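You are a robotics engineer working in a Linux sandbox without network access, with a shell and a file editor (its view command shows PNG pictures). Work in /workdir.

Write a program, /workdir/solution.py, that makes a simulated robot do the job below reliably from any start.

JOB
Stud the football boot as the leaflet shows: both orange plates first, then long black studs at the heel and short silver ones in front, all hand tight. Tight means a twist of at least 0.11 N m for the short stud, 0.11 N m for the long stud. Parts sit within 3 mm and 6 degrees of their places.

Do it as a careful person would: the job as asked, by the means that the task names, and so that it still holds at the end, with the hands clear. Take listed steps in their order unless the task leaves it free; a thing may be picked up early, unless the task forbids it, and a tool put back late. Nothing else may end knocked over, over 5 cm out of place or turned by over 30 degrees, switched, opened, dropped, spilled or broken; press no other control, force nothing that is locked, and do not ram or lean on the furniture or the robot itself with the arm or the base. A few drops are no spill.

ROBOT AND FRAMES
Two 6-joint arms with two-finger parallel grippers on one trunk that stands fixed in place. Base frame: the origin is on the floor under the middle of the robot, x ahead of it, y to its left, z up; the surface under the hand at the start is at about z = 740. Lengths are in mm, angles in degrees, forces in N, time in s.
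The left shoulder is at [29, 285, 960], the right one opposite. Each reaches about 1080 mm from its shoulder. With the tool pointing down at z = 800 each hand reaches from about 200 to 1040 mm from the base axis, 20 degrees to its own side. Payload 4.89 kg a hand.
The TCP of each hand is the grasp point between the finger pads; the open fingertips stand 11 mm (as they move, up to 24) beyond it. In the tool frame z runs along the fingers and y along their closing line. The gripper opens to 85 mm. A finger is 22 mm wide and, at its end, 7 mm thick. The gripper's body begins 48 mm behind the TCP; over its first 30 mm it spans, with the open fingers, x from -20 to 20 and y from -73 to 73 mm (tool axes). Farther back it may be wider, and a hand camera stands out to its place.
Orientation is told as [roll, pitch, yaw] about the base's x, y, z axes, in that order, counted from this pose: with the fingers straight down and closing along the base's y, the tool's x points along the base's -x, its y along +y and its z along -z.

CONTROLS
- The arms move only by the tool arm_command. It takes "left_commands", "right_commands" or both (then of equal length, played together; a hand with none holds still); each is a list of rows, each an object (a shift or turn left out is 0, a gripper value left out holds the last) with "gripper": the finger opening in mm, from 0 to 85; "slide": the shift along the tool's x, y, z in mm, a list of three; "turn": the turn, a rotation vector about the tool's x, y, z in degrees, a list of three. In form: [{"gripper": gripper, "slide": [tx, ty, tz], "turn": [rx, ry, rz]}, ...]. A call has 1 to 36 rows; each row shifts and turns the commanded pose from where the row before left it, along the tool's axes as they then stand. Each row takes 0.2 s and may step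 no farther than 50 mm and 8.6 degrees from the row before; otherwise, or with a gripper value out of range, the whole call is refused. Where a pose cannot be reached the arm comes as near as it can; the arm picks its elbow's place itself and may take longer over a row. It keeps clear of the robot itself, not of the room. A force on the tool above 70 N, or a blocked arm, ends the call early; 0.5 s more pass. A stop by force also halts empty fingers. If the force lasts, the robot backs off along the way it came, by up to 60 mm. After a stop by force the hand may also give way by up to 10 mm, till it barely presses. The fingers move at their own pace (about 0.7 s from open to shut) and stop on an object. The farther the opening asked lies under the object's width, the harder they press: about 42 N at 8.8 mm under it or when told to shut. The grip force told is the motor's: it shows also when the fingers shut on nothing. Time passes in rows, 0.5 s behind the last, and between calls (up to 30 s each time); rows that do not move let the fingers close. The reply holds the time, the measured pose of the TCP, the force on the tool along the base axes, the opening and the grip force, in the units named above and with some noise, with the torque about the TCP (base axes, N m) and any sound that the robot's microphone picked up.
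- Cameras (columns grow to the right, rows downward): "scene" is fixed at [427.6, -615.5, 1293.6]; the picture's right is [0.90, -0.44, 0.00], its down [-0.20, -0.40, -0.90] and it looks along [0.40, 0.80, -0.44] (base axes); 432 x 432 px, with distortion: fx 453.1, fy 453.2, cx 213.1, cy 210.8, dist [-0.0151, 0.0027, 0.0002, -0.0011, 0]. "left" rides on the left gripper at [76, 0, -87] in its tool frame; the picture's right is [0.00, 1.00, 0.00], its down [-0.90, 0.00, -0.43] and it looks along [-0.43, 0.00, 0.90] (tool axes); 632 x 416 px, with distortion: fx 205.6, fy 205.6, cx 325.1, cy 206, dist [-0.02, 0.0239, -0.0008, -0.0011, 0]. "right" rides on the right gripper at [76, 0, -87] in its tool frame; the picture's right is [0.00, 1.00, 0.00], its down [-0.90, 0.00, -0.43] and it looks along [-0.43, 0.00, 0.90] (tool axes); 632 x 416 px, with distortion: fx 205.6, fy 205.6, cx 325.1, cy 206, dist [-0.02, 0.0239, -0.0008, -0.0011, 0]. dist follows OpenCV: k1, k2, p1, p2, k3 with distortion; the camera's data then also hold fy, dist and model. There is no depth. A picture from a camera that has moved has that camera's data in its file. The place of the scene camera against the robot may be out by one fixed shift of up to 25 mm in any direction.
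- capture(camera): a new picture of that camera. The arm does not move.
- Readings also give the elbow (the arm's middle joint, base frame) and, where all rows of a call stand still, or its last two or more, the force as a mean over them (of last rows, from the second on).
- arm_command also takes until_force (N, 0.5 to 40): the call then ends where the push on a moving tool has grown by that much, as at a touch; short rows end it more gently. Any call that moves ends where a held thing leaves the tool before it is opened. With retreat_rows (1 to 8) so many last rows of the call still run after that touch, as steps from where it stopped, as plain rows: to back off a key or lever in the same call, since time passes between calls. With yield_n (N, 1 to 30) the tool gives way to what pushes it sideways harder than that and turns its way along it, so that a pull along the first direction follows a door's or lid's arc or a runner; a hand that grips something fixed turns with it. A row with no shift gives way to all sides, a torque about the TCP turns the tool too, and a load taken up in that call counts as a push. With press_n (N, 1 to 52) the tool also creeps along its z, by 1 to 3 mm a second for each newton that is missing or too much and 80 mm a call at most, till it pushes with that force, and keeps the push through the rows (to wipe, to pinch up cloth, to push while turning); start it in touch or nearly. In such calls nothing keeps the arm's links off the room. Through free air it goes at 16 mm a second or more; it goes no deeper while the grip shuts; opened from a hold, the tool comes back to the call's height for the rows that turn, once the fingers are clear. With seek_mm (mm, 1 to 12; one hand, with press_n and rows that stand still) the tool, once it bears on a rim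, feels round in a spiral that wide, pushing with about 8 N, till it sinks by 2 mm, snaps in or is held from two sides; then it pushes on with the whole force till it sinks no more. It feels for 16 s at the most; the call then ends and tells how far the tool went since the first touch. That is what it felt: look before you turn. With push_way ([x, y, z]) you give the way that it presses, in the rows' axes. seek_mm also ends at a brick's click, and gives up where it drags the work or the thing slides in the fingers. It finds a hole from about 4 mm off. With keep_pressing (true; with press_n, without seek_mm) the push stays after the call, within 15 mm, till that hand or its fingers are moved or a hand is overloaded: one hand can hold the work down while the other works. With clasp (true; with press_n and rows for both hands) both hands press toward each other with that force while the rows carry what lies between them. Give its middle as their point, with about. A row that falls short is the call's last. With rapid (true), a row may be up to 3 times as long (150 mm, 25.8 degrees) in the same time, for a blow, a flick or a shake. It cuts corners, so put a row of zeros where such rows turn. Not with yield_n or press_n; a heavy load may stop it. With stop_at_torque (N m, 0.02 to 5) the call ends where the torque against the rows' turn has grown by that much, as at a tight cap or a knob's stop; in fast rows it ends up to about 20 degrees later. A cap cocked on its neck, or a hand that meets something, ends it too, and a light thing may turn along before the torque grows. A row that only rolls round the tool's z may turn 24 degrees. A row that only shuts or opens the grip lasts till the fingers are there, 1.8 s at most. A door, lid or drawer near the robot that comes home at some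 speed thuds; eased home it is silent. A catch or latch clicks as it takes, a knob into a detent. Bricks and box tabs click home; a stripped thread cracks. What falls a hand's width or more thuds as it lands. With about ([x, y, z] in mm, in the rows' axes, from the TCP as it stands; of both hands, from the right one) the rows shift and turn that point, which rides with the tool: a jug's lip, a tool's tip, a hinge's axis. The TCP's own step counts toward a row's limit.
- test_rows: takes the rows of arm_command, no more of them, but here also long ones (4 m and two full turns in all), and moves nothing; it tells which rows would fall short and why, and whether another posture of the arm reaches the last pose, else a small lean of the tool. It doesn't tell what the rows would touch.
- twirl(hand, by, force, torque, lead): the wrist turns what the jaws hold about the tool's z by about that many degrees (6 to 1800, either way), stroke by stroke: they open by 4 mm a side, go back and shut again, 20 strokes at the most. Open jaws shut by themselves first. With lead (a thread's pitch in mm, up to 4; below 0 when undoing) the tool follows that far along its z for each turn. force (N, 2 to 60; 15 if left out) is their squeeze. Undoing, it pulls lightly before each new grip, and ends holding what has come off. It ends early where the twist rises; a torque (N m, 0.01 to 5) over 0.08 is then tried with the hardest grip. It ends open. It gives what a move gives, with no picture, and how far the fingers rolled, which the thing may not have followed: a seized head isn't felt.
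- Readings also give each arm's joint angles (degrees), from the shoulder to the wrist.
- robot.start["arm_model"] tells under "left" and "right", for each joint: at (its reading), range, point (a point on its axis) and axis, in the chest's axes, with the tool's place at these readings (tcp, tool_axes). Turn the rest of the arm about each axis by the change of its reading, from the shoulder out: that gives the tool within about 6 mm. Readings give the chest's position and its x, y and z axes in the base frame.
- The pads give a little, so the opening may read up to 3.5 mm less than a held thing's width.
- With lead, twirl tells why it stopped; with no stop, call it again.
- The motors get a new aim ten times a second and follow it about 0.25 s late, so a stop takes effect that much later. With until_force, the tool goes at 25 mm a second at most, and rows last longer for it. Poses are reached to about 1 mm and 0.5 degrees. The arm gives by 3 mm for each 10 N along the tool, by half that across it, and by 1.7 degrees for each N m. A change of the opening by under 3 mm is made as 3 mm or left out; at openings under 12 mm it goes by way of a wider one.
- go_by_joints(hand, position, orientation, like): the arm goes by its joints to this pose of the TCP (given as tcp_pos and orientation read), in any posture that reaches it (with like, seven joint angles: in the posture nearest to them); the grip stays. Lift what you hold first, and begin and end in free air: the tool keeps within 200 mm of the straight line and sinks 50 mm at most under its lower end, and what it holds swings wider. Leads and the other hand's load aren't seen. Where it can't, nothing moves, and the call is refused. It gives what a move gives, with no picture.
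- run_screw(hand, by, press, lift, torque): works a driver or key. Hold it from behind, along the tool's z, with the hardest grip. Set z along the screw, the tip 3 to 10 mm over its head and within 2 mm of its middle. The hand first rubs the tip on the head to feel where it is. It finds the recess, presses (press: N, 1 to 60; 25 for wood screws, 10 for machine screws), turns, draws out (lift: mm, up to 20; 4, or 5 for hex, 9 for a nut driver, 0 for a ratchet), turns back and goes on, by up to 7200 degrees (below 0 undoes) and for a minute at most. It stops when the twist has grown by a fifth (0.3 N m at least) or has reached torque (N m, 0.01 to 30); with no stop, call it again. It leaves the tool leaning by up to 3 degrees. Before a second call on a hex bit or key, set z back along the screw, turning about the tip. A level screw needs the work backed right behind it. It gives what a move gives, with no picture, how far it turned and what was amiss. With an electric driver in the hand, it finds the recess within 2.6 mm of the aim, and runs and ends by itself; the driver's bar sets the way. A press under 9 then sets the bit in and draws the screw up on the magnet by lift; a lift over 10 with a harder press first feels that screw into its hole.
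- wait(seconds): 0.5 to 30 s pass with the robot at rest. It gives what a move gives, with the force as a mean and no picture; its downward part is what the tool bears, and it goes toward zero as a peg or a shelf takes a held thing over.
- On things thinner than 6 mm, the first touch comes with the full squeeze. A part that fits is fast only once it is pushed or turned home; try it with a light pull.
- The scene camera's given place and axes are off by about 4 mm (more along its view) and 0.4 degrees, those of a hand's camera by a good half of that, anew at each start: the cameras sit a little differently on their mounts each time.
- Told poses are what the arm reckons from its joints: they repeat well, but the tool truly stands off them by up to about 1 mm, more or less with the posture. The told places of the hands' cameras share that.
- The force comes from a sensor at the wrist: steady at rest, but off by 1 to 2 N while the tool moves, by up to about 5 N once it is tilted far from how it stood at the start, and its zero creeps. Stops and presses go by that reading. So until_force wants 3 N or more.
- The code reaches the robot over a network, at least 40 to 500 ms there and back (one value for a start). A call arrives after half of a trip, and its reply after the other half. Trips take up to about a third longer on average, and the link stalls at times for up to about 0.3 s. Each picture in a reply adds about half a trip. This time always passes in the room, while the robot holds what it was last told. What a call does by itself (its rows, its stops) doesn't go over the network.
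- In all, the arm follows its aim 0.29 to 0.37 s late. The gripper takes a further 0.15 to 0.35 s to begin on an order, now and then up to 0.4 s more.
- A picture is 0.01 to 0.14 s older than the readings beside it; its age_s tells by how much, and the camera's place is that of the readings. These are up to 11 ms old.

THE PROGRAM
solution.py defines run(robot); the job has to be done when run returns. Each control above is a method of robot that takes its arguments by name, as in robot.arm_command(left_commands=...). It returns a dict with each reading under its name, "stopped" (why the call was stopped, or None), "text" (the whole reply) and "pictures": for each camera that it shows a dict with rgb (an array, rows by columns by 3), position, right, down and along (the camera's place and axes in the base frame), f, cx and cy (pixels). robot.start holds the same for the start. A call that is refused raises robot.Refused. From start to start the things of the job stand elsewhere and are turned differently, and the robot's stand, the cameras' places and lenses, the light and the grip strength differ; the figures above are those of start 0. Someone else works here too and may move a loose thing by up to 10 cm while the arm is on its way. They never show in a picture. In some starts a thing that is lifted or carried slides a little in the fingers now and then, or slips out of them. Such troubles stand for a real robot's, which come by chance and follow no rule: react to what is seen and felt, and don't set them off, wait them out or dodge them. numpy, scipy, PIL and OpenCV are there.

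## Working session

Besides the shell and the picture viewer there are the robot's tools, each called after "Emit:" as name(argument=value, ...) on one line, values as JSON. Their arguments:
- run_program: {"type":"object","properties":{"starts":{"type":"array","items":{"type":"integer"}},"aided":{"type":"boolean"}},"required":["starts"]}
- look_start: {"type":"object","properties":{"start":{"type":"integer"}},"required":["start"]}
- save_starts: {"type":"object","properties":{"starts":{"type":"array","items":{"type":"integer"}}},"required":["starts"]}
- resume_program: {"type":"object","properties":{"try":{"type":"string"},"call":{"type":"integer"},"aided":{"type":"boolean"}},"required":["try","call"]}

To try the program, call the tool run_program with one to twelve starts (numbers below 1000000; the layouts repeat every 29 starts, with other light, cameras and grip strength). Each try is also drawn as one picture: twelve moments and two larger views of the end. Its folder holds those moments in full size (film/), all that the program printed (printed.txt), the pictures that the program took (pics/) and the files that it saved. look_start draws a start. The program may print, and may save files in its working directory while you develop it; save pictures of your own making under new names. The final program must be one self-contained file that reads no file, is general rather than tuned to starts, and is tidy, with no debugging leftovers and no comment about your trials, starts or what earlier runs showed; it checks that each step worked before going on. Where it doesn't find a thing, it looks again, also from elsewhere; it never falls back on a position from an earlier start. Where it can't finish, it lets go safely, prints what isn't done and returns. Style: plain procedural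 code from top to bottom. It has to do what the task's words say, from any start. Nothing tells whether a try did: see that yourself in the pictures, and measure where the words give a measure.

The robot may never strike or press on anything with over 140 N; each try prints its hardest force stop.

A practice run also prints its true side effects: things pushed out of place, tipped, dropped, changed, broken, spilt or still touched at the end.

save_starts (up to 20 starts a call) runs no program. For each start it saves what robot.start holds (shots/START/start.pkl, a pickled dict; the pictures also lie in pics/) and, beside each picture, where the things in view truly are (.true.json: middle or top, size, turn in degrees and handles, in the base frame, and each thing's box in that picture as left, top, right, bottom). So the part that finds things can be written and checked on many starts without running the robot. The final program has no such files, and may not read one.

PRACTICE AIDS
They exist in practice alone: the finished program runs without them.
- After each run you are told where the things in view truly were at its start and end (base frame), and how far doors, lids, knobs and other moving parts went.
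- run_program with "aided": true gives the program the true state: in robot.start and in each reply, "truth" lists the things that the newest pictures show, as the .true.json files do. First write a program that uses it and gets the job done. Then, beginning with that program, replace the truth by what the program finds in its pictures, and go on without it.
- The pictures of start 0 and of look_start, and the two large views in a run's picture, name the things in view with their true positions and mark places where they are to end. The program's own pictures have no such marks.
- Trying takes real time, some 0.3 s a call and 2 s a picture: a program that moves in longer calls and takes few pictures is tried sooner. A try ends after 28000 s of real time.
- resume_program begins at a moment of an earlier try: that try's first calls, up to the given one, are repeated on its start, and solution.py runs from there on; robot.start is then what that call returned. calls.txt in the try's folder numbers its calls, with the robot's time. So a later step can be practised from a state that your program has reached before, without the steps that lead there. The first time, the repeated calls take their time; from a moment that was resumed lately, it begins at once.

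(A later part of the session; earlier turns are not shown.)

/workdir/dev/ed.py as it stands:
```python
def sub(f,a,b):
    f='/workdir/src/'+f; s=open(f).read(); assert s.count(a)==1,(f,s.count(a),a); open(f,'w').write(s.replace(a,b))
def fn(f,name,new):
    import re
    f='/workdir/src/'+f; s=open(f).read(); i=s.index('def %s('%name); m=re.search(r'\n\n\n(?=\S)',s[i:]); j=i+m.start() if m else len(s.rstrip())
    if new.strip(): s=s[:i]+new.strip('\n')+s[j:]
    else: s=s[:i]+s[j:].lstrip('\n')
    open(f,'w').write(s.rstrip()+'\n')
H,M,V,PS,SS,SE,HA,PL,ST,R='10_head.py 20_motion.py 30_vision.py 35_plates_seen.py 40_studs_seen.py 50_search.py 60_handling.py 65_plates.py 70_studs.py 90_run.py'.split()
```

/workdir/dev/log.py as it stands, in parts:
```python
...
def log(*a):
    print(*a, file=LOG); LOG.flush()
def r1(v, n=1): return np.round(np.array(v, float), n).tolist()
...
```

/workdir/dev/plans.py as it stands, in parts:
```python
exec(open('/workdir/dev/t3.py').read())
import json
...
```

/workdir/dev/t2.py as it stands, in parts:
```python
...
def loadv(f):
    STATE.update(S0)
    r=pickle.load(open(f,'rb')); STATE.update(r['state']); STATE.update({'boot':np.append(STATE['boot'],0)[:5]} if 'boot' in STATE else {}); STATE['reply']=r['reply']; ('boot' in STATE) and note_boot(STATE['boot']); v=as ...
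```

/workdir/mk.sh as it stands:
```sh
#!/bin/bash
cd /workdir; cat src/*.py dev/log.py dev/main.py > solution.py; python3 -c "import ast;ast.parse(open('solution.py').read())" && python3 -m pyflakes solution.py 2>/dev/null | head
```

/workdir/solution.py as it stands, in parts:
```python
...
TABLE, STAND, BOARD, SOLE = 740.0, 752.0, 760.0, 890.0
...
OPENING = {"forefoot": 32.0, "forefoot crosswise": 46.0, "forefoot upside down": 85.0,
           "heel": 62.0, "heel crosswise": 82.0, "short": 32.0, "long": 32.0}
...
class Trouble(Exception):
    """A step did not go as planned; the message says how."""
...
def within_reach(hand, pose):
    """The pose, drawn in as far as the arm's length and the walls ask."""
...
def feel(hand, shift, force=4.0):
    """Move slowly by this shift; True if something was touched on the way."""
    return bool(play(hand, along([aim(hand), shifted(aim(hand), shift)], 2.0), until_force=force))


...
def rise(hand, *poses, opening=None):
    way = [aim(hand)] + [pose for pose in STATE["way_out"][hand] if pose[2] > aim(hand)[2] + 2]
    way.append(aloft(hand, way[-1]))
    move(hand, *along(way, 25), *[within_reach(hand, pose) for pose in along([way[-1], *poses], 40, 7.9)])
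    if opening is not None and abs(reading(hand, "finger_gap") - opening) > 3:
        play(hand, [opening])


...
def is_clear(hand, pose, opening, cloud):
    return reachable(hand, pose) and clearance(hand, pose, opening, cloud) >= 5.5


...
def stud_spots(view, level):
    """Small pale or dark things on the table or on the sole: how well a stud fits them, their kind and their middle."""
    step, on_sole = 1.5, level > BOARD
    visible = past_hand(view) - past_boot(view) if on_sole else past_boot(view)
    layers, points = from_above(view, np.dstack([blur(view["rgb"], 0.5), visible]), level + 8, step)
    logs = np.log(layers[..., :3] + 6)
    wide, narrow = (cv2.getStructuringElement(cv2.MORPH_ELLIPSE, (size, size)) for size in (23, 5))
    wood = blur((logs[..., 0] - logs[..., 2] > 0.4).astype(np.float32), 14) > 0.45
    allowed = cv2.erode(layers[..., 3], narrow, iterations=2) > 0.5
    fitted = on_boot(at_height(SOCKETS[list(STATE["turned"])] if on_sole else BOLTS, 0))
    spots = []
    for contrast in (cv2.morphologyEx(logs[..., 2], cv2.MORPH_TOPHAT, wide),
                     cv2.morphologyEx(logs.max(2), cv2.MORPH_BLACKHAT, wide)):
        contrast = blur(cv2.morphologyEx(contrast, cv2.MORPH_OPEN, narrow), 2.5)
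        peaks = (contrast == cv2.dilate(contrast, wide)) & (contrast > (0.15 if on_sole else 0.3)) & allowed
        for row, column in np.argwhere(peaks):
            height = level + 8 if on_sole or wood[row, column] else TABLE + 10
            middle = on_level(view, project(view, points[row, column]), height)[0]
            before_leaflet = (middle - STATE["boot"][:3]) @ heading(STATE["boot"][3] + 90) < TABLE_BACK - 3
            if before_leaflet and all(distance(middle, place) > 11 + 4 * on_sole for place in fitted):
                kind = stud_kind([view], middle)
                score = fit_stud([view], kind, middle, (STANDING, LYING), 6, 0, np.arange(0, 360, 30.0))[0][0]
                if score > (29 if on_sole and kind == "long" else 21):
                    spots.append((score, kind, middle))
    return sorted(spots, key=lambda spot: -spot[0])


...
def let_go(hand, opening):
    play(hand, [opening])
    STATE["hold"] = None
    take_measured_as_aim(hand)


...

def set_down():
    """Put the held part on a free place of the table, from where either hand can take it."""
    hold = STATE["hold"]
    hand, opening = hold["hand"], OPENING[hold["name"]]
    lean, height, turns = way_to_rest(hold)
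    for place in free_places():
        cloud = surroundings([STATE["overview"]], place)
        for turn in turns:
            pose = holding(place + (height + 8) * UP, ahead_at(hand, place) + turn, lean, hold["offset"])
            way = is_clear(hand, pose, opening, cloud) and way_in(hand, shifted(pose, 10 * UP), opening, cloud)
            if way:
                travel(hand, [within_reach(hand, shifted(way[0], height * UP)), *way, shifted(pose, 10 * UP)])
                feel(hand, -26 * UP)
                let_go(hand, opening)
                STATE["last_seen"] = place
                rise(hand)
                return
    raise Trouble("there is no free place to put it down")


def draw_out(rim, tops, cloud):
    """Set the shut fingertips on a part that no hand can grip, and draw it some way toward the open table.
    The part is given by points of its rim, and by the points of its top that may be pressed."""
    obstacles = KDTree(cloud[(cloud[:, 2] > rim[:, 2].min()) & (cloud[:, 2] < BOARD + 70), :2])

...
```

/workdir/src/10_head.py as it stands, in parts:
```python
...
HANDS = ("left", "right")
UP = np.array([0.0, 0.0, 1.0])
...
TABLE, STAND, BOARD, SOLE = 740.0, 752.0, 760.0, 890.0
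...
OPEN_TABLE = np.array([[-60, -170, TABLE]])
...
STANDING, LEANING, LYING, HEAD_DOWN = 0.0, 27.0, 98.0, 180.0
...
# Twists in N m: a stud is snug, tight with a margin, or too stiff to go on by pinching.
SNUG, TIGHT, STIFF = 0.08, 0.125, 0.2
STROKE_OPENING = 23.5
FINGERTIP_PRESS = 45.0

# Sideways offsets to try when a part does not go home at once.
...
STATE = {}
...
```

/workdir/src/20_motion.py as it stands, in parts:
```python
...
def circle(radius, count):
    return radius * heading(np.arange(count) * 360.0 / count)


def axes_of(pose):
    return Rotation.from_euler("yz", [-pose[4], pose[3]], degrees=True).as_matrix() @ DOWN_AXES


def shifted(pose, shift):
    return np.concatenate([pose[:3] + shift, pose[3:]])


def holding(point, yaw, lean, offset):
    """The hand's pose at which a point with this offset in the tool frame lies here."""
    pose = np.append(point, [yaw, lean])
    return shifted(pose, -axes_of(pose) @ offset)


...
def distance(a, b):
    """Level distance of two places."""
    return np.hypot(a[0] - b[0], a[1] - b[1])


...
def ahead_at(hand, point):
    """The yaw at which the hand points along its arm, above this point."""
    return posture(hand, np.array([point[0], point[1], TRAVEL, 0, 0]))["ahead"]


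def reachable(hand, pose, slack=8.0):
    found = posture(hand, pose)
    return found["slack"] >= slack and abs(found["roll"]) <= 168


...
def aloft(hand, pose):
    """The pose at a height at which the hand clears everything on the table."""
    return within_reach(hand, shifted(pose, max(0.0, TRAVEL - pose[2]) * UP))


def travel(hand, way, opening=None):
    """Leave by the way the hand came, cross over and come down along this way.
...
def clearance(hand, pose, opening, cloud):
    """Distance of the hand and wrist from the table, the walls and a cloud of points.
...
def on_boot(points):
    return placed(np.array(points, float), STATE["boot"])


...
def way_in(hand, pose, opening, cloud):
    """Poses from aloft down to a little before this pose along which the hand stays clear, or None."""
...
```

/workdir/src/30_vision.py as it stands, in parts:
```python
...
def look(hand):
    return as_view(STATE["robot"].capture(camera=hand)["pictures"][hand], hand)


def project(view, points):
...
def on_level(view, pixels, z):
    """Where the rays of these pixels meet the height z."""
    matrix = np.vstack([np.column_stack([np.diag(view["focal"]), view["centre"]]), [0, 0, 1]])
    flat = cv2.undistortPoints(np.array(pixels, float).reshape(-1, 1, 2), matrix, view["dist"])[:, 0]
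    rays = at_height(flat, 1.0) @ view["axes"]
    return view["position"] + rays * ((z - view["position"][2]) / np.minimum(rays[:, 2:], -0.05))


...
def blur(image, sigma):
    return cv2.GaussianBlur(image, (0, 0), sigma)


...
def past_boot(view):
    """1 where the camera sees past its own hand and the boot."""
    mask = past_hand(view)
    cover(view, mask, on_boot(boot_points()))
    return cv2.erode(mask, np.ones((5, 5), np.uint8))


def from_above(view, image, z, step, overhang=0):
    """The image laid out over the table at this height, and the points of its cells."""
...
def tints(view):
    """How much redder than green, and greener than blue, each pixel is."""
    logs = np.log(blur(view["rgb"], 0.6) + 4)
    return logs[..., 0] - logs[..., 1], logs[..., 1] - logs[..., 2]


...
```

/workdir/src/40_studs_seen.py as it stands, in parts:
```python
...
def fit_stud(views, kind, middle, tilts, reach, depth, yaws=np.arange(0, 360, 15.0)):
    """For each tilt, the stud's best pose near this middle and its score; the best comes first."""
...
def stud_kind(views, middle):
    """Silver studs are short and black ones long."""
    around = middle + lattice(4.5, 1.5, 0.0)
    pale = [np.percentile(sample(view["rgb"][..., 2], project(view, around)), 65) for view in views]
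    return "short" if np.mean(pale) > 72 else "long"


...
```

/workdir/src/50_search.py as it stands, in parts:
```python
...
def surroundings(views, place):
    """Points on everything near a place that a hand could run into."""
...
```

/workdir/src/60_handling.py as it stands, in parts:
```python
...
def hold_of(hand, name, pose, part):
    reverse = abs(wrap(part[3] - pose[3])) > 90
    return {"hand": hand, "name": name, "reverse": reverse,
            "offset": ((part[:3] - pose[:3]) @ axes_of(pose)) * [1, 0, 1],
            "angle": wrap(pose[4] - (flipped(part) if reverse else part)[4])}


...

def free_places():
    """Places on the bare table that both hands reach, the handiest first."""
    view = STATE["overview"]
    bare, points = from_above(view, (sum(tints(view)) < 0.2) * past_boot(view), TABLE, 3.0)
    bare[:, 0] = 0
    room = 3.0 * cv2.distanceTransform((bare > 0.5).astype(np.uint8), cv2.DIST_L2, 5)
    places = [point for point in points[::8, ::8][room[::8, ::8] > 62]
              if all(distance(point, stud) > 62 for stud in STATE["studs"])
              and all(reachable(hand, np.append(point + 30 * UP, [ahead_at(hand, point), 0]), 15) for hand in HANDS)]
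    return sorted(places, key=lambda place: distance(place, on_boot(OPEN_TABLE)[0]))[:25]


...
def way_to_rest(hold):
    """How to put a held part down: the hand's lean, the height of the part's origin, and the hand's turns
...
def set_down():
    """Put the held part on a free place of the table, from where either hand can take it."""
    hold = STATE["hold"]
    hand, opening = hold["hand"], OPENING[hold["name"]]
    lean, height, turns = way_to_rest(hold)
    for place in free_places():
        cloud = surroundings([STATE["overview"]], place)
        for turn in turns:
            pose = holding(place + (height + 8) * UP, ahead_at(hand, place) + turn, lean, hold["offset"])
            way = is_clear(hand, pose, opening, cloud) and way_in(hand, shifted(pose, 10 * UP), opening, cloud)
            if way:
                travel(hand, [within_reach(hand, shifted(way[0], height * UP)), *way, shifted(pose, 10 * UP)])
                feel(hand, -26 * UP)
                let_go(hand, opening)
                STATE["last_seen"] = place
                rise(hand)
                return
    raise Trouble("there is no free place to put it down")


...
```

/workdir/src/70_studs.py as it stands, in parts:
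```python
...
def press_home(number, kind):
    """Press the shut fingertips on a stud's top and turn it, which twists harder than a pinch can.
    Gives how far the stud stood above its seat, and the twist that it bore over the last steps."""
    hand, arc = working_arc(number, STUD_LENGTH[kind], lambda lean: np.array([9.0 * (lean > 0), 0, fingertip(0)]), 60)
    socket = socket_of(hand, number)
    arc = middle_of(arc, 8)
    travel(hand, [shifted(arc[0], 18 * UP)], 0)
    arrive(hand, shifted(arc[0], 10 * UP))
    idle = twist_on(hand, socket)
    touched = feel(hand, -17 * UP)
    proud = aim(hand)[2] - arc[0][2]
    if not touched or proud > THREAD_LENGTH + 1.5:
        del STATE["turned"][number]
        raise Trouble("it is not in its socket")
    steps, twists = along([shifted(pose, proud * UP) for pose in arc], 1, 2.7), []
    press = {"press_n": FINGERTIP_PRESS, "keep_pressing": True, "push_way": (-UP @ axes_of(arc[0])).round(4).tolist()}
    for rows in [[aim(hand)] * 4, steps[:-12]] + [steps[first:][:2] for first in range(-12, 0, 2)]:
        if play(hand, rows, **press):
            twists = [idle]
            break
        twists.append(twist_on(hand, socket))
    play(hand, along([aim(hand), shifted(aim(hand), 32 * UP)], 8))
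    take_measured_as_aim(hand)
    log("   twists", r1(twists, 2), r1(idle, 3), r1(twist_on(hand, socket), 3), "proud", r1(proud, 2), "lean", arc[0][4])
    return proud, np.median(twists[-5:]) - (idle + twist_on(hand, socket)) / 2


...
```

View /workdir/v/a.png

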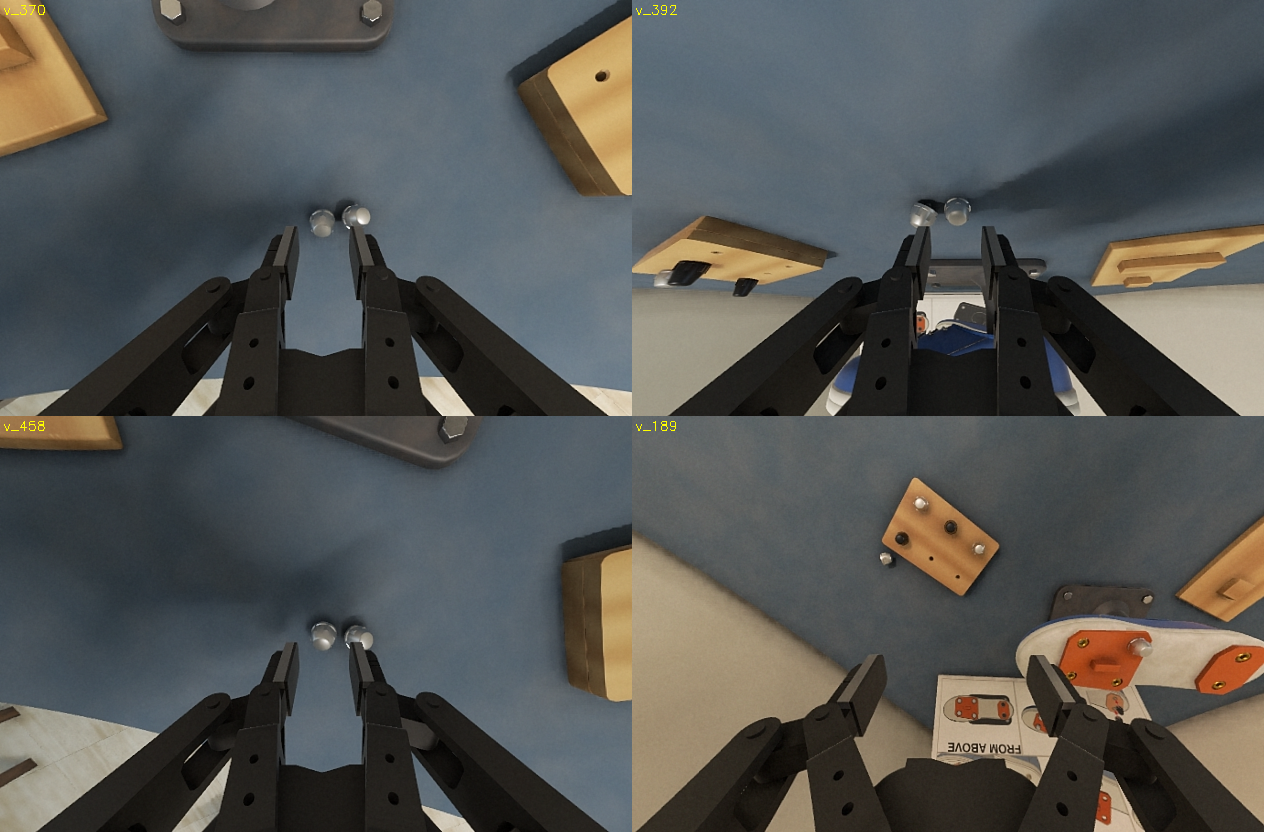

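```bash
cd /workdir/runs && grep -n "spots\|   stud\|TROUBLE" 037_start147/log.txt | sed -n 8,40p | cut -c1-250 | sed 's/\[(1[0-9][0-9], .*//; s/\[([0-9]*, [0-9]*\.[0-9]).*//'
```

```text
294:TROUBLE The short stud for socket 4 stopped in row 14 (left hand): the held thing left the tool; the commanded pose is now the measured one
303:   spots [(48, 'l', [764.0, -102.0, 768.0]), (42, 's', [833.0, -19.0, 750.0]), (41, 'l', [834.0, -119.0, 768.0]), (39, 's', [788.0, -149.0, 768.0]), (37, 's', [840.0, 3.0, 750.0]), (37, 'l', [845.0, -107.0, 768.0]), (22, 'l', [810.0, 325.0, 768.0
313:   stud short [833.4, -18.8, 750.0] [834.6, -19.8, 755.3, 0.0, 180.0] 
335:   spots [(39, 's', [842.0, -0.0, 750.0]), (36, 'l', [761.0, -99.0, 768.0]), (35, 'l', [833.0, -116.0, 768.0]), (28, 'l', [789.0, -135.0, 768.0]), (27, 's', [789.0, -152.0, 768.0]), (26, 'l', [793.0, 1.0, 750.0]), (22, 'l', [767.0, -7.0, 750.0]),
345:   stud short [841.8, -0.4, 750.0] [847.6, 4.3, 750.2, 33.0, 98.0] 
367:   spots [(38, 's', [692.0, 146.0, 750.0]), (37, 's', [679.0, 195.0, 750.0]), (34, 'l', [761.0, -99.0, 768.0]), (34, 'l', [831.0, -114.0, 768.0]), (27, 's', [789.0, -152.0, 768.0]), (26, 'l', [791.0, -135.0, 768.0]), (26, 'l', [793.0, 1.0, 750.0]
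377:   stud short [691.6, 145.6, 750.0] [691.8, 152.7, 751.8, 123.0, 98.0] 
400:   spots [(35, 's', [679.0, 195.0, 750.0]), (35, 'l', [761.0, -101.0, 768.0]), (34, 'l', [833.0, -116.0, 768.0]), (28, 'l', [789.0, -135.0, 768.0]), (27, 'l', [793.0, 1.0, 750.0]), (26, 's', [789.0, -152.0, 768.0]), (21, 's', [766.0, 309.0, 768.0
410:   stud short [679.0, 194.7, 750.0] [678.5, 201.3, 750.5, 105.0, 98.0] 
433:   spots [(34, 'l', [761.0, -101.0, 768.0]), (33, 's', [687.0, 149.0, 750.0]), (33, 'l', [831.0, -116.0, 768.0]), (31, 'l', [791.0, -135.0, 768.0]), (28, 's', [791.0, -152.0, 768.0]), (28, 's', [685.0, 135.0, 750.0]), (24, 'l', [793.0, 1.0, 750.0
443:   stud short [686.9, 148.9, 750.0] [691.1, 148.3, 744.9, 360.0, 27.0] 
453:TROUBLE The short stud for socket 4 the fingers met something on their way to it
460:   spots [(37, 's', [687.0, 147.0, 750.0]), (35, 'l', [761.0, -99.0, 768.0]), (34, 'l', [833.0, -116.0, 768.0]), (29, 'l', [789.0, -135.0, 768.0]), (28, 's', [791.0, -152.0, 768.0]), (27, 's', [685.0, 135.0, 750.0]), (25, 'l', [793.0, 1.0, 750.0]
470:   stud short [686.9, 147.2, 750.0] [691.1, 148.2, 745.3, 3.0, 27.0] 
480:TROUBLE The short stud for socket 4 the fingers met something on their way to it
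487:   spots [(36, 's', [687.0, 146.0, 750.0]), (36, 'l', [761.0, -99.0, 768.0]), (35, 'l', [833.0, -116.0, 768.0]), (28, 'l', [791.0, -135.0, 768.0]), (28, 's', [789.0, -150.0, 768.0]), (25, 's', [687.0, 135.0, 750.0]), (24, 'l', [767.0, -7.0, 750.0
497:   stud short [686.8, 145.6, 750.0] [691.3, 147.7, 745.1, -6.0, 27.0] 
507:TROUBLE The short stud for socket 4 the fingers met something on their way to it
514:   spots [(36, 's', [687.0, 149.0, 750.0]), (35, 'l', [831.0, -114.0, 768.0]), (34, 'l', [761.0, -99.0, 768.0]), (28, 'l', [791.0, -135.0, 768.0]), (28, 's', [789.0, -150.0, 768.0]), (27, 's', [687.0, 134.0, 750.0]), (27, 'l', [793.0, 1.0, 750.0]
524:   stud short [686.9, 148.8, 750.0] [690.9, 147.8, 745.2, 360.0, 27.0] 
534:TROUBLE The short stud for socket 4 the fingers met something on their way to it
541:   spots [(36, 's', [687.0, 149.0, 750.0]), (35, 'l', [761.0, -99.0, 768.0]), (33, 'l', [833.0, -116.0, 768.0]), (28, 's', [791.0, -152.0, 768.0]), (26, 'l', [789.0, -135.0, 768.0]), (26, 'l', [794.0, 1.0, 750.0]), (23, 's', [688.0, 135.0, 750.0]
551:   stud short [686.8, 148.8, 750.0] [691.0, 148.2, 744.8, 0.0, 27.0] 
561:TROUBLE The short stud for socket 4 the fingers met something on their way to it
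568:   spots [(35, 's', [695.0, 120.0, 750.0]), (35, 'l', [833.0, -116.0, 768.0]), (34, 's', [685.0, 147.0, 750.0]), (33, 'l', [761.0, -99.0, 768.0]), (30, 's', [791.0, -152.0, 768.0]), (29, 'l', [688.0, 135.0, 750.0]), (27, 's', [789.0, -135.0, 768.
578:   stud short [694.7, 120.2, 750.0] [693.5, 124.7, 744.5, 117.0, 27.0] 
659:   spots [(47, 'l', [764.0, -102.0, 768.0]), (41, 'l', [834.0, -117.0, 768.0]), (38, 's', [788.0, -149.0, 768.0]), (37, 'l', [846.0, -110.0, 768.0]), (22, 'l', [810.0, 325.0, 768.0])]
669:   stud short [787.9, -148.9, 768.0] [789.2, -146.4, 760.9, 0.0, 0.0] 
758:   spots [(48, 'l', [764.0, -102.0, 768.0]), (41, 'l', [834.0, -117.0, 768.0]), (34, 'l', [843.0, -105.0, 768.0]), (23, 'l', [808.0, 325.0, 768.0])]
762:   spots [(44, 'l', [836.0, -119.0, 768.0]), (42, 'l', [766.0, -104.0, 768.0]), (35, 'l', [846.0, -108.0, 768.0]), (24, 'l', [806.0, -12.0, 750.0]), (22, 'l', [811.0, 323.0, 768.0]), (21, 'l', [822.0, -37.0, 750.0])]
766:   spots [(45, 'l', [837.0, -117.0, 768.0]), (43, 'l', [767.0, -102.0, 768.0]), (26, 's', [752.0, -111.0, 768.0]), (25, 'l', [813.0, -22.0, 750.0]), (23, 'l', [851.0, -110.0, 768.0])]
776:   stud short [752.0, -111.3, 768.0] [763.4, -104.0, 761.1, 0.0, 0.0] 
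782:   spots [(42, 'l', [767.0, -101.0, 768.0]), (39, 'l', [837.0, -116.0, 768.0]), (29, 'l', [863.0, -105.0, 750.0]), (28, 's', [749.0, -105.0, 768.0]), (26, 'l', [811.0, -18.0, 750.0]), (25, 's', [849.0, -105.0, 768.0]), (25, 's', [556.0, 43.0, 750
```

```bash
cd /workdir/runs && python3 - <<'EOF'
import glob,re,collections,numpy as np
D=collections.defaultdict(list); F=collections.defaultdict(list)
for f in glob.glob('03[67]_*/log.txt'):
    L=open(f).read().split('\n')
    for i,l in enumerate(L):
        if 'twists' in l:
            lean=float(l.split()[-1]); tw=float(L[i+1].split()[1]); D[lean].append(tw)
            for p in L[i-9:i-1]:
                m=re.search(r' F \[(.*?)\]',p)
                if m and 'press_n' in p: F[lean].append(np.linalg.norm(eval(m[1])))
for k in sorted(D): print(k,len(D[k]),np.round([np.mean(D[k]),np.std(D[k]),min(D[k]),max(D[k])],3),np.round([np.mean(F[k]),min(F[k]),max(F[k])],1))
EOF
grep -B12 -A2 "twists" 037_start156/log.txt | sed -n 17,32p | cut -c1-230
```

```text
0.0 125 [0.208 0.019 0.157 0.249] [45.  37.6 48.3]
6.0 14 [0.164 0.03  0.086 0.191] [44.6 36.1 47.4]
12.0 7 [0.16  0.015 0.136 0.187] [44.5 36.1 47.9]
#260 t615.4 r n2  [903.3, -84.3, 952.8] [-0.1, -6.0, 52.2] F [1.8, 0.2, 1.2] T [-0.04, 0.28, 0.05] g 0.0 21.2 
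#261 t616.7 r n2  [903.3, -84.3, 944.1] [-0.1, -6.0, 52.2] F [1.3, 1.1, 0.9] T [-0.15, 0.19, 0.01] g 0.0 21.2 
#262 t619.1 r n9 {'until_force': 4.0} [903.2, -84.2, 934.8] [-0.1, -6.0, 52.2] F [1.2, 0.5, 1.8] T [-0.04, 0.18, 0.04] g 0.0 21.1 STOP stopped in row 8 (right hand): the force on the tool changed by as much as was asked; the comma
#263 t620.8 r n4 {'press_n': 45.0, 'keep_pressing': True, 'push_way': [0.1045, 0.0, 0.9945]} [903.0, -84.2, 934.6] [-0.8, -6.4, 52.3] F [0.4, 0.4, 36.6] T [-0.23, 0.43, 0.08] g 0.0 17.9 
#264 t623.5 r n9 {'press_n': 45.0, 'keep_pressing': True, 'push_way': [0.1045, 0.0, 0.9945]} [904.9, -87.2, 934.4] [-0.4, -6.4, 29.1] F [-0.5, -4.5, 45.2] T [-0.17, 0.69, 0.17] g 0.0 18.3 
#265 t624.9 r n2 {'press_n': 45.0, 'keep_pressing': True, 'push_way': [0.1045, 0.0, 0.9945]} [905.2, -87.8, 934.5] [-0.3, -6.5, 23.9] F [0.1, -4.2, 45.4] T [-0.22, 0.74, 0.22] g 0.0 18.1 
#266 t626.1 r n2 {'press_n': 45.0, 'keep_pressing': True, 'push_way': [0.1045, 0.0, 0.9945]} [905.3, -88.9, 934.4] [-0.1, -6.6, 18.7] F [-0.9, -4.5, 45.0] T [-0.18, 0.65, 0.14] g 0.0 18.0 
#267 t627.4 r n2 {'press_n': 45.0, 'keep_pressing': True, 'push_way': [0.1045, 0.0, 0.9945]} [905.3, -89.4, 934.4] [-0.2, -6.7, 13.7] F [-1.6, -4.8, 45.4] T [-0.26, 0.62, 0.15] g 0.0 17.9 
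#268 t628.8 r n2 {'press_n': 45.0, 'keep_pressing': True, 'push_way': [0.1045, 0.0, 0.9945]} [905.2, -89.9, 934.4] [-0.1, -6.5, 8.2] F [-1.6, -5.0, 45.1] T [-0.06, 0.64, 0.16] g 0.0 18.2 
#269 t630.2 r n2 {'press_n': 45.0, 'keep_pressing': True, 'push_way': [0.1045, 0.0, 0.9945]} [905.0, -90.5, 934.3] [0.0, -6.6, 3.0] F [-1.8, -6.0, 45.0] T [-0.09, 0.67, 0.2] g 0.0 17.5 
#270 t631.5 r n2 {'press_n': 45.0, 'keep_pressing': True, 'push_way': [0.1045, 0.0, 0.9945]} [904.9, -91.3, 934.7] [0.0, -6.5, -2.2] F [-4.6, -6.6, 44.7] T [-0.1, 0.73, 0.22] g 0.0 17.7 
#271 t633.1 r n4  [905.7, -89.6, 938.6] [0.1, -5.9, -2.5] F [1.6, 0.7, 0.8] T [-0.1, 0.23, -0.01] g 0.0 21.1 
   twists [0.08, 0.14, 0.19, 0.11, 0.12, 0.13, 0.16, 0.17] 0.009 -0.004 proud -0.01 lean 6.0
   twist 0.126 1550.0
#272 t637.3 r n16  [810.9, -287.3, 1000.6] [0.1, 0.0, 0.0] F [1.3, -0.1, 1.2] T [0.01, 0.2, -0.01] g 0.0 21.5 
--
```

```bash
cd /workdir && cat > /tmp/e3.py <<'EOF'
exec(open('/workdir/dev/ed.py').read())
fn(HA,"free_places",'''
def free_places(view):
    """Places on the bare table that a view shows and both hands reach, the handiest first."""
    light = np.sqrt(blur(view["rgb"][..., 2], 1.0))
    plain = np.abs(light / (cv2.medianBlur((15 * light).astype(np.uint8), 41) / 15 + 0.1) - 1) < 0.25
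    bare, points = from_above(view, (sum(tints(view)) < 0.2) * plain * past_boot(view), TABLE, 3.0)
    bare[:, 0] = 0
    room = 3.0 * cv2.distanceTransform((bare > 0.5).astype(np.uint8), cv2.DIST_L2, 5)
    places = [point for point in points[::8, ::8][room[::8, ::8] > 62]
              if all(distance(point, stud) > 62 for stud in STATE["studs"])
              and all(reachable(hand, np.append(point + 30 * UP, [ahead_at(hand, point), 0]), 15) for hand in HANDS)]
    return sorted(places, key=lambda place: distance(place, on_boot(OPEN_TABLE)[0]))[:25]
''')
sub(HA,"""    for place in free_places():
        cloud = surroundings([STATE["overview"]], place)
""","""    middle = on_boot(OPEN_TABLE)[0]
    travel(hand, [aloft(hand, np.append(middle, [ahead_at(hand, middle), 0]))])
    views = [look(hand), STATE["overview"]]
    for place in free_places(views[0]) + free_places(views[1]):
        cloud = surroundings(views, place)
""")
sub(ST,"""    press = {"press_n": FINGERTIP_PRESS, "keep_pressing": True, "push_way": (-UP @ axes_of(arc[0])).round(4).tolist()}
""","""    press = {"press_n": LEANING_PRESS if arc[0][4] else UPRIGHT_PRESS, "keep_pressing": True,
             "push_way": (-UP @ axes_of(arc[0])).round(4).tolist()}
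""")
sub(H,"""SNUG, TIGHT, STIFF = 0.08, 0.125, 0.2
STROKE_OPENING = 23.5
FINGERTIP_PRESS = 45.0
""","""SNUG, TIGHT, STIFF = 0.08, 0.13, 0.2
STROKE_OPENING = 23.5

# How hard the fingertips press on a stud's top, in N; leaning ones bear on it with an edge only.
UPRIGHT_PRESS, LEANING_PRESS = 45.0, 51.0
""")
EOF
python3 /tmp/e3.py && ./mk.sh; cat > dev/free.py <<'EOF'
exec(open('/workdir/dev/t3.py').read())
ims=[]
for f in sys.argv[1:]:
    v=loadv(f); STATE['studs']=[]
    light = np.sqrt(blur(v["rgb"][..., 2], 1.0))
    dev=np.abs(light / (cv2.medianBlur((15 * light).astype(np.uint8), 41) / 15 + 0.1) - 1)
    im=v['rgb'].clip(0,255).astype(np.uint8).copy()
    im[dev>=0.25]=(255,0,255)
    P=free_places(v)
    for k,p in enumerate(P): cv2.circle(im,tuple(project(v,p).round().astype(int)),3,(0,255,0) if k else (255,0,0),-1)
    cv2.putText(im,f[-22:]+' %d'%len(P),(5,15),0,.5,(255,255,0)); ims.append(im[...,::-1])
cv2.imwrite('v/a.png',np.vstack([np.hstack(ims[i:i+2]) for i in range(0,len(ims),2)]))
EOF
grep -n -B1 "spots" runs/037_start147/log.txt | grep capture | tr '\n' ' '; echo; grep -n -B1 "spots" runs/037_start156/log.txt | grep capture | tr '\n' ' '
```

```text
177-#137 capture right 268-#214 capture right 302-#242 capture right 334-#270 capture right 366-#298 capture right 399-#327 capture right 432-#356 capture right 459-#378 capture right 486-#400 capture right 513-#422 capture right 540-#444 capture right 567-#466 capture right 658-#543 capture right 757-#627 capture right 761-#630 capture right 765-#633 capture right 781-#647 capture right 805-#668 capture right 820-#681 capture right 835-#694 capture right 989-#826 capture right 1079-#902 capture right 
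100-#81 capture right 203-#168 capture right 329-#275 capture right 419-#351 capture right 515-#432 capture right 609-#512 capture right 641-#540 capture right 
```

```bash
cd /workdir && python3 dev/free.py runs/037_start147/v_270.pkl runs/037_start147/v_298.pkl runs/037_start147/v_356.pkl runs/037_start156/v_540.pkl runs/037_start136/v_189.pkl runs/037_start156/v_512.pkl
```

```text
(no output)
```

View /workdir/v/a.png

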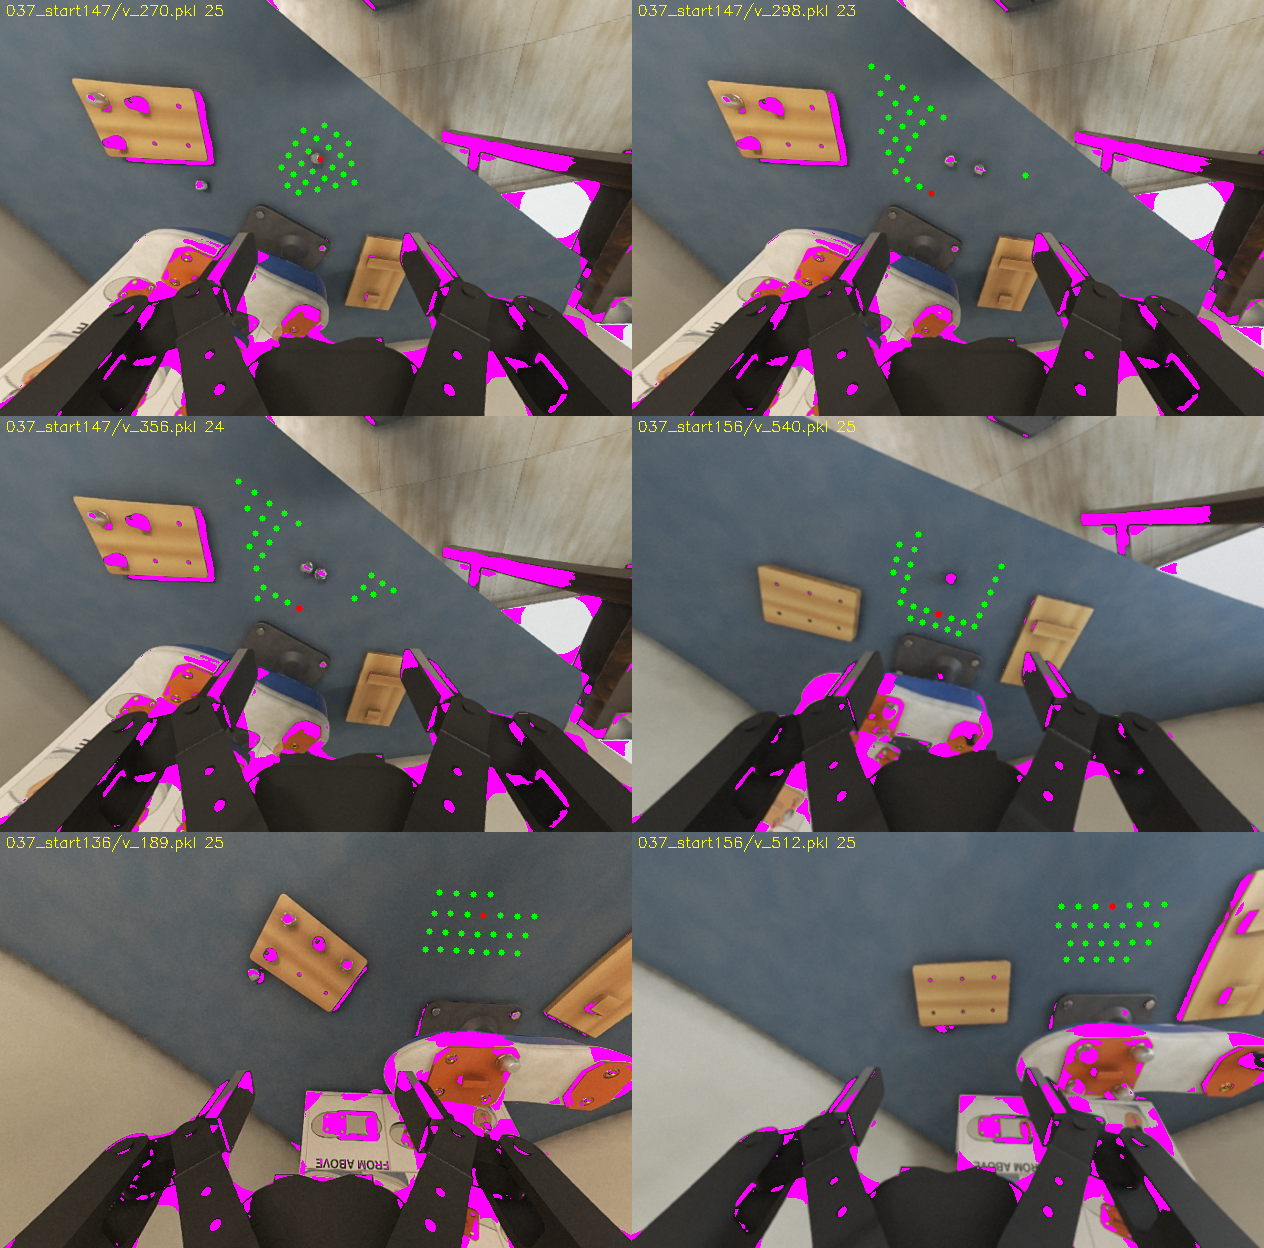

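```bash
cd /workdir && cat > /tmp/d1.py <<'EOF'
exec(open('/workdir/dev/t3.py').read())
log=print
v=loadv('runs/037_start147/v_270.pkl')
print(v['rgb'][152:168:2,310:326:2,0].round()); print(v['rgb'][152:168:2,310:326:2,2].round())
mid=on_level(v,[[318,159]],750)[0]; print(mid, stud_kind([v],mid), fit_stud([v],'short',mid,(STANDING,LYING),6,0,np.arange(0,360,30.))[0])
for f in ('runs/037_start136/v_216.pkl','runs/037_start142/v_408.pkl'):
  pass
for ov,f,pose,part in (('runs/037_start136/v_189.pkl','runs/037_start136/v_203.pkl',[755.2, -369.9, 770.0, -67.2, 24.0],[756.5, -373.1, 749.9, -67.2, 98.1]),
   ('runs/037_start142/v_381.pkl','runs/037_start142/v_395.pkl',[824.4, -97.7, 768.4, 13.5, 40.0],[837.3, -94.6, 755.5, 13.5, 152.9])):
    o=loadv(ov); v=loadv(f); hold=hold_of('right','short',np.array(pose),np.array(part)); print(hold)
    lean,height,turns=way_to_rest(hold); print(lean,height,turns)
    P=free_places(o); print(len(P))
    for place in P[:2]:
        cloud=surroundings([o],place)
        for turn in turns:
            pose=holding(place+(height+8)*UP,ahead_at('right',place)+turn,lean,hold['offset'])
            print(r1(pose),reachable('right',pose),r1(clearance('right',pose,32,cloud)),way_in('right',shifted(pose,10*UP),32,cloud) is not None)
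EOF
python3 /tmp/d1.py
```

```text
[[ 80.  76.  69.  85.  77.  70.  76.  77.]
 [ 80.  95. 125. 124. 112.  73.  70.  75.]
 [ 87. 156. 140. 148. 149.  77.  77.  76.]
 [ 90. 135. 145. 154. 112. 100.  96.  76.]
 [ 84. 131. 139. 139. 101.  95.  78.  78.]
 [ 82.  85. 140. 136. 105.  83.  70.  80.]
 [ 82.  75.  68.  66.  84.  64.  67.  78.]
 [ 80.  78.  72.  64.  70.  68.  69.  80.]]
[[ 87.  82.  72.  86.  81.  81.  88.  89.]
 [ 84.  90. 113. 111. 108.  82.  83.  87.]
 [ 83. 136. 119. 128. 141.  84.  86.  87.]
 [ 87. 115. 122. 132. 106.  99.  98.  86.]
 [ 86. 115. 116. 120.  98. 100.  83.  88.]
 [ 90.  86. 126. 122. 106.  94.  82.  91.]
 [ 93.  85.  73.  69.  90.  75.  79.  90.]
 [ 92.  89.  83.  74.  80.  80.  82.  94.]]
[692.42 145.89 750.  ] short (np.float64(34.54876779253996), array([690.21, 146.03, 751.04, 120.  ,  98.  ]))
{'hand': 'right', 'name': 'short', 'reverse': np.False_, 'offset': array([ 5.02, -0.  , 19.77]), 'angle': np.float64(-74.1)}
-40.0 4.699002346102338 (0, 30, -30, 90, -90, 160, -160)
25
[672.0, -19.5, 764.6, 22.6, -40.0] True -16.9 False
[666.8, -12.7, 764.6, 52.6, -40.0] True 4.4 True
[673.1, -28.0, 764.6, -7.4, -40.0] True -30.1 False
[650.4, -10.6, 764.6, 112.6, -40.0] True 4.7 True
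[663.1, -41.2, 764.6, -67.4, -40.0] True 4.7 True
[640.2, -26.6, 764.6, 182.6, -40.0] True 4.7 True
[644.6, -37.1, 764.6, -137.4, -40.0] True 4.7 True
[696.1, -19.8, 764.6, 21.9, -40.0] False -17.0 False
[690.9, -12.9, 764.6, 51.9, -40.0] False -6.0 False
[697.1, -28.3, 764.6, -8.1, -40.0] True -22.7 False
[674.6, -10.6, 764.6, 111.9, -40.0] True 4.7 True
[686.9, -41.3, 764.6, -68.1, -40.0] True 4.7 False
[664.2, -26.5, 764.6, 181.9, -40.0] True 4.7 True
[668.4, -37.0, 764.6, -138.1, -40.0] True 4.7 True
{'hand': 'right', 'name': 'short', 'reverse': np.False_, 'offset': array([-1.87,  0.  , 18.41]), 'angle': np.float64(-112.9)}
-14.900000000000006 9.937476657172281 (0, 30, -30, 90, -90, 160, -160)
0
```

```bash
cd /workdir && cp solution.py /tmp/old_sol.py && cat > /tmp/e4.py <<'EOF'
exec(open('/workdir/dev/ed.py').read())
sub(HA,"""    light = np.sqrt(blur(view["rgb"][..., 2], 1.0))
    plain = np.abs(light / (cv2.medianBlur((15 * light).astype(np.uint8), 41) / 15 + 0.1) - 1) < 0.25
""","""    red = blur(view["rgb"][..., 0], 1.0)
    plain = np.abs(np.log((red + 6) / (cv2.medianBlur(red.clip(0, 255).astype(np.uint8), 41) + 6.0))) < 0.33
""")
fn(HA,"set_down",'''
def set_down():
    """Put the held part on a free place of the table, from where either hand can take it.
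    Where the fingers reach lower than the part, they are set down in its stead."""
    hold, middle = STATE["hold"], on_boot(OPEN_TABLE)[0]
    hand, opening = hold["hand"], OPENING[hold["name"]]
    lean, height, turns = way_to_rest(hold)
    travel(hand, [aloft(hand, np.append(middle, [ahead_at(hand, middle), 0]))])
    views = [look(hand), STATE["overview"]]
    for view, gap in itertools.product(views, (8, 20)):
        for place in free_places(view):
            cloud = surroundings(views, place)
            for turn in turns:
                pose = holding(place + (height + gap) * UP, ahead_at(hand, place) + turn, lean, hold["offset"])
                way = is_clear(hand, pose, opening, cloud) and way_in(hand, shifted(pose, 10 * UP), opening, cloud)
                if way:
                    travel(hand, [within_reach(hand, shifted(way[0], height * UP)), *way, shifted(pose, 10 * UP)])
                    feel(hand, -(gap + 18) * UP)
                    let_go(hand, opening)
                    STATE["last_seen"] = place
                    rise(hand)
                    return
    raise Trouble("there is no free place to put it down")
''')
sub(SS,"cv2.morphologyEx(logs[..., 2], cv2.MORPH_TOPHAT, wide)","cv2.morphologyEx(logs.min(2), cv2.MORPH_TOPHAT, wide)")
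EOF
python3 /tmp/e4.py && ./mk.sh; python3 - <<'EOF'
s=open('dev/free.py').read()
a=s.index("    light =");b=s.index("    im=v")
s=s[:a]+'''    red = blur(v["rgb"][..., 0], 1.0)
    dev=np.abs(np.log((red + 6) / (cv2.medianBlur(red.clip(0, 255).astype(np.uint8), 41) + 6.0)))
'''+s[b:].replace('0.25','0.33')
open('dev/free.py','w').write(s)
EOF
cat > /tmp/d2.py <<'EOF'
exec(open('/workdir/dev/t3.py').read())
import glob
from multiprocessing import Pool
jobs=[]
for f in sorted(glob.glob('runs/03[67]_*/log.txt')):
    L=open(f).read().split('\n')
    for i,l in enumerate(L):
        if l.startswith('   spots'): jobs.append((f[:-7]+'v_%03d.pkl'%int(L[i-1].split()[0][1:]),eval(l[9:])))
def one(j):
    v=loadv(j[0]); new=[(round(float(s)),k[0],r1(m,0)) for s,k,m in stud_spots(v,SOLE)+stud_spots(v,BOARD)]
    near=lambda a,B: any(a[1]==b[1] and distance(a[2],b[2])<8 for b in B)
    return j[0][5:],[a for a in new if not near(a,j[1])],[a for a in j[1] if not near(a,new)],len(free_places(v))
if __name__=='__main__':
    n=0; fp=[]
    for f,add,lost,k in Pool().imap(one,jobs):
        n+=1; fp.append(k)
        if add or lost: print(f,'+',add,'-',lost)
    print(n,np.bincount(fp))
EOF
OMP_NUM_THREADS=1 timeout 560 python3 /tmp/d2.py | cut -c1-200 | tail -60;  python3 dev/free.py runs/037_start147/v_270.pkl runs/037_start147/v_298.pkl runs/037_start142/v_381.pkl runs/037_start156/v_540.pkl
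```

```text
036_start124/v_149.pkl + [(21, 's', [725.0, -366.0, 768.0])] - []
036_start124/v_224.pkl + [(23, 's', [725.0, -366.0, 768.0])] - []
036_start124/v_373.pkl + [(22, 's', [725.0, -366.0, 768.0])] - []
036_start132/v_373.pkl + [(22, 's', [763.0, -116.0, 768.0])] - []
037_start134/v_078.pkl + [(38, 's', [845.0, -186.0, 750.0])] - []
037_start134/v_153.pkl + [(37, 's', [844.0, -186.0, 750.0])] - []
037_start134/v_340.pkl + [(36, 's', [846.0, -188.0, 750.0])] - []
037_start135/v_079.pkl + [(39, 's', [767.0, -77.0, 750.0])] - []
037_start135/v_364.pkl + [(37, 's', [767.0, -77.0, 750.0])] - []
037_start136/v_345.pkl + [] - [(23, 's', [792.0, 71.0, 898.0])]
037_start137/v_262.pkl + [(40, 's', [795.0, 74.0, 750.0])] - []
037_start137/v_351.pkl + [(38, 's', [792.0, 78.0, 750.0])] - []
037_start139/v_250.pkl + [(22, 's', [853.0, -222.0, 768.0])] - []
037_start142/v_368.pkl + [(27, 's', [839.0, -94.0, 750.0])] - []
037_start142/v_408.pkl + [(30, 's', [839.0, -94.0, 750.0])] - []
037_start142/v_440.pkl + [(25, 's', [839.0, -94.0, 750.0])] - []
037_start142/v_443.pkl + [(22, 'l', [790.0, -240.0, 768.0])] - []
037_start142/v_471.pkl + [(27, 's', [839.0, -94.0, 750.0])] - []
037_start142/v_510.pkl + [(31, 's', [839.0, -97.0, 750.0])] - []
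037_start142/v_526.pkl + [(35, 's', [771.0, -22.0, 750.0])] - []
037_start142/v_529.pkl + [(33, 's', [769.0, -20.0, 750.0])] - []
037_start142/v_538.pkl + [(27, 's', [692.0, -237.0, 768.0])] - []
037_start142/v_567.pkl + [(23, 's', [685.0, 302.0, 750.0])] - []
037_start143/v_394.pkl + [(33, 's', [771.0, 105.0, 898.0])] - []
037_start147/v_270.pkl + [(35, 's', [693.0, 141.0, 750.0])] - []
037_start147/v_327.pkl + [(33, 's', [693.0, 122.0, 750.0])] - []
037_start147/v_356.pkl + [(32, 's', [693.0, 122.0, 750.0])] - []
037_start147/v_378.pkl + [(37, 's', [695.0, 122.0, 750.0])] - []
037_start147/v_422.pkl + [(32, 's', [695.0, 120.0, 750.0])] - []
037_start147/v_444.pkl + [(33, 's', [695.0, 123.0, 750.0])] - []
037_start147/v_681.pkl + [(31, 's', [686.0, 149.0, 750.0])] - []
037_start156/v_168.pkl + [(21, 's', [896.0, -74.0, 898.0])] - []
207 [  6   1   1   0   0   0   0   1   1   1   0   1   0   1   0   0   0   6   2   2   1   0   5   1   1 176]
```

View /workdir/v/a.png

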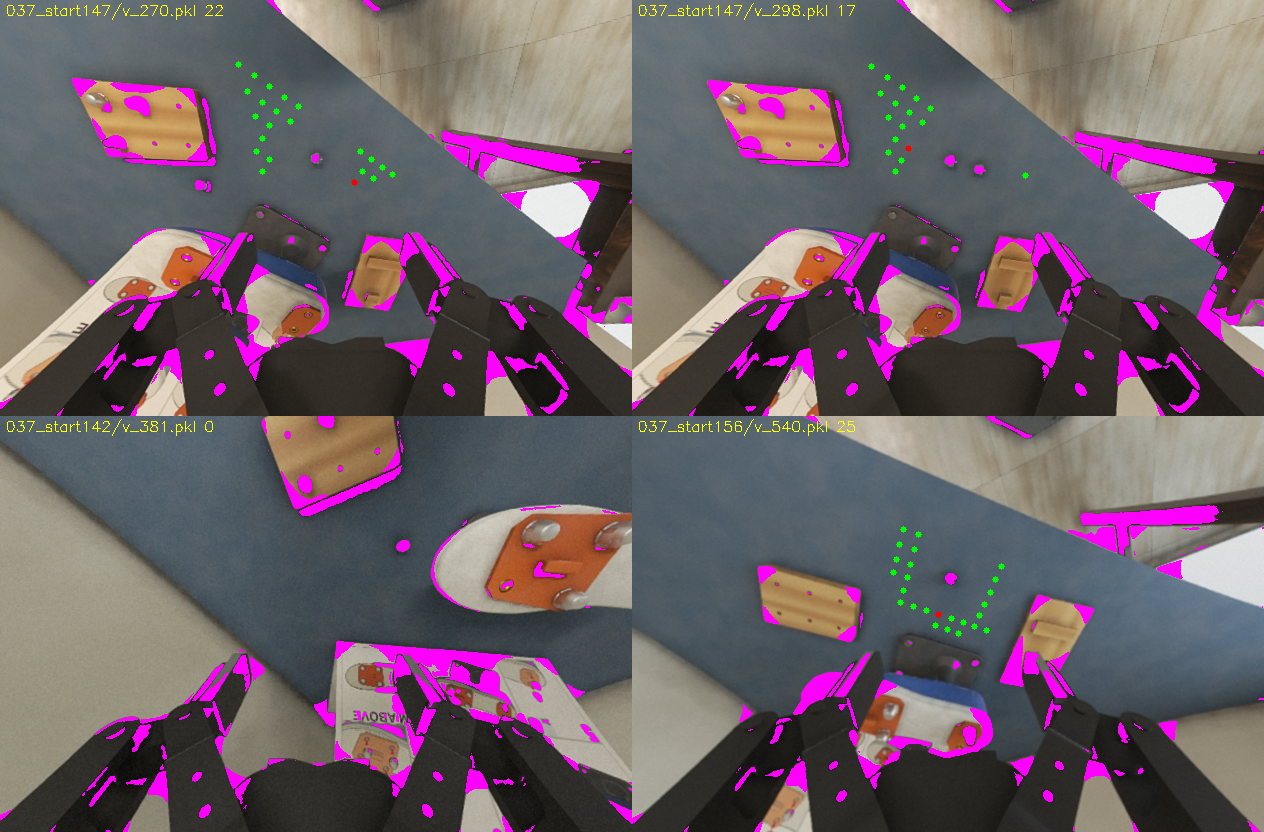

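```bash
cd /workdir && cat > /tmp/e5.py <<'EOF'
exec(open('/workdir/dev/ed.py').read())
sub(SS,"cv2.morphologyEx(logs.min(2), cv2.MORPH_TOPHAT, wide)","cv2.morphologyEx(logs[..., 2] if on_sole else logs.min(2), cv2.MORPH_TOPHAT, wide)")
EOF
python3 /tmp/e5.py; cat mkr.sh; cat dev/resume*.py | head -50; ./mkr.sh 037_start142 381 6
```

```text
#!/bin/bash
# resume build: mkr.sh try call
cd /workdir; cat src/*.py dev/log.py > solution.py
cat >> solution.py <<P
def run(robot):
    import pickle, base64, zlib
    rec = pickle.loads(zlib.decompress(base64.b64decode("$(python3 -c "
import pickle,base64,zlib
r=pickle.load(open('runs/$1/v_%03d.pkl'%$2,'rb')); r['state'].pop('overview',0); print(base64.b64encode(zlib.compress(pickle.dumps({'state':r['state'],'reply':r['reply']}))).decode())")")))
    STATE.update(rec["state"], reply=rec["reply"], robot=Logged(robot)); STATE["robot"].n = $2
    note_boot(STATE["boot"])
    global persist
    _persist = persist
    def persist(what, step, *a):
        if a and a[0] in STATE["done"]: STATE["done"].remove(a[0]); return True
        if len(STATE["done"]) >= ${3:-99}: raise Enough()
        return _persist(what, step, *a)
    try:
        do_steps()
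        for hand in HANDS: park(hand)
    except Enough:
        print("dev limit")
    log("END")
P
python3 -c "import ast;ast.parse(open('solution.py').read())"cat: 'dev/resume*.py': No such file or directory
```

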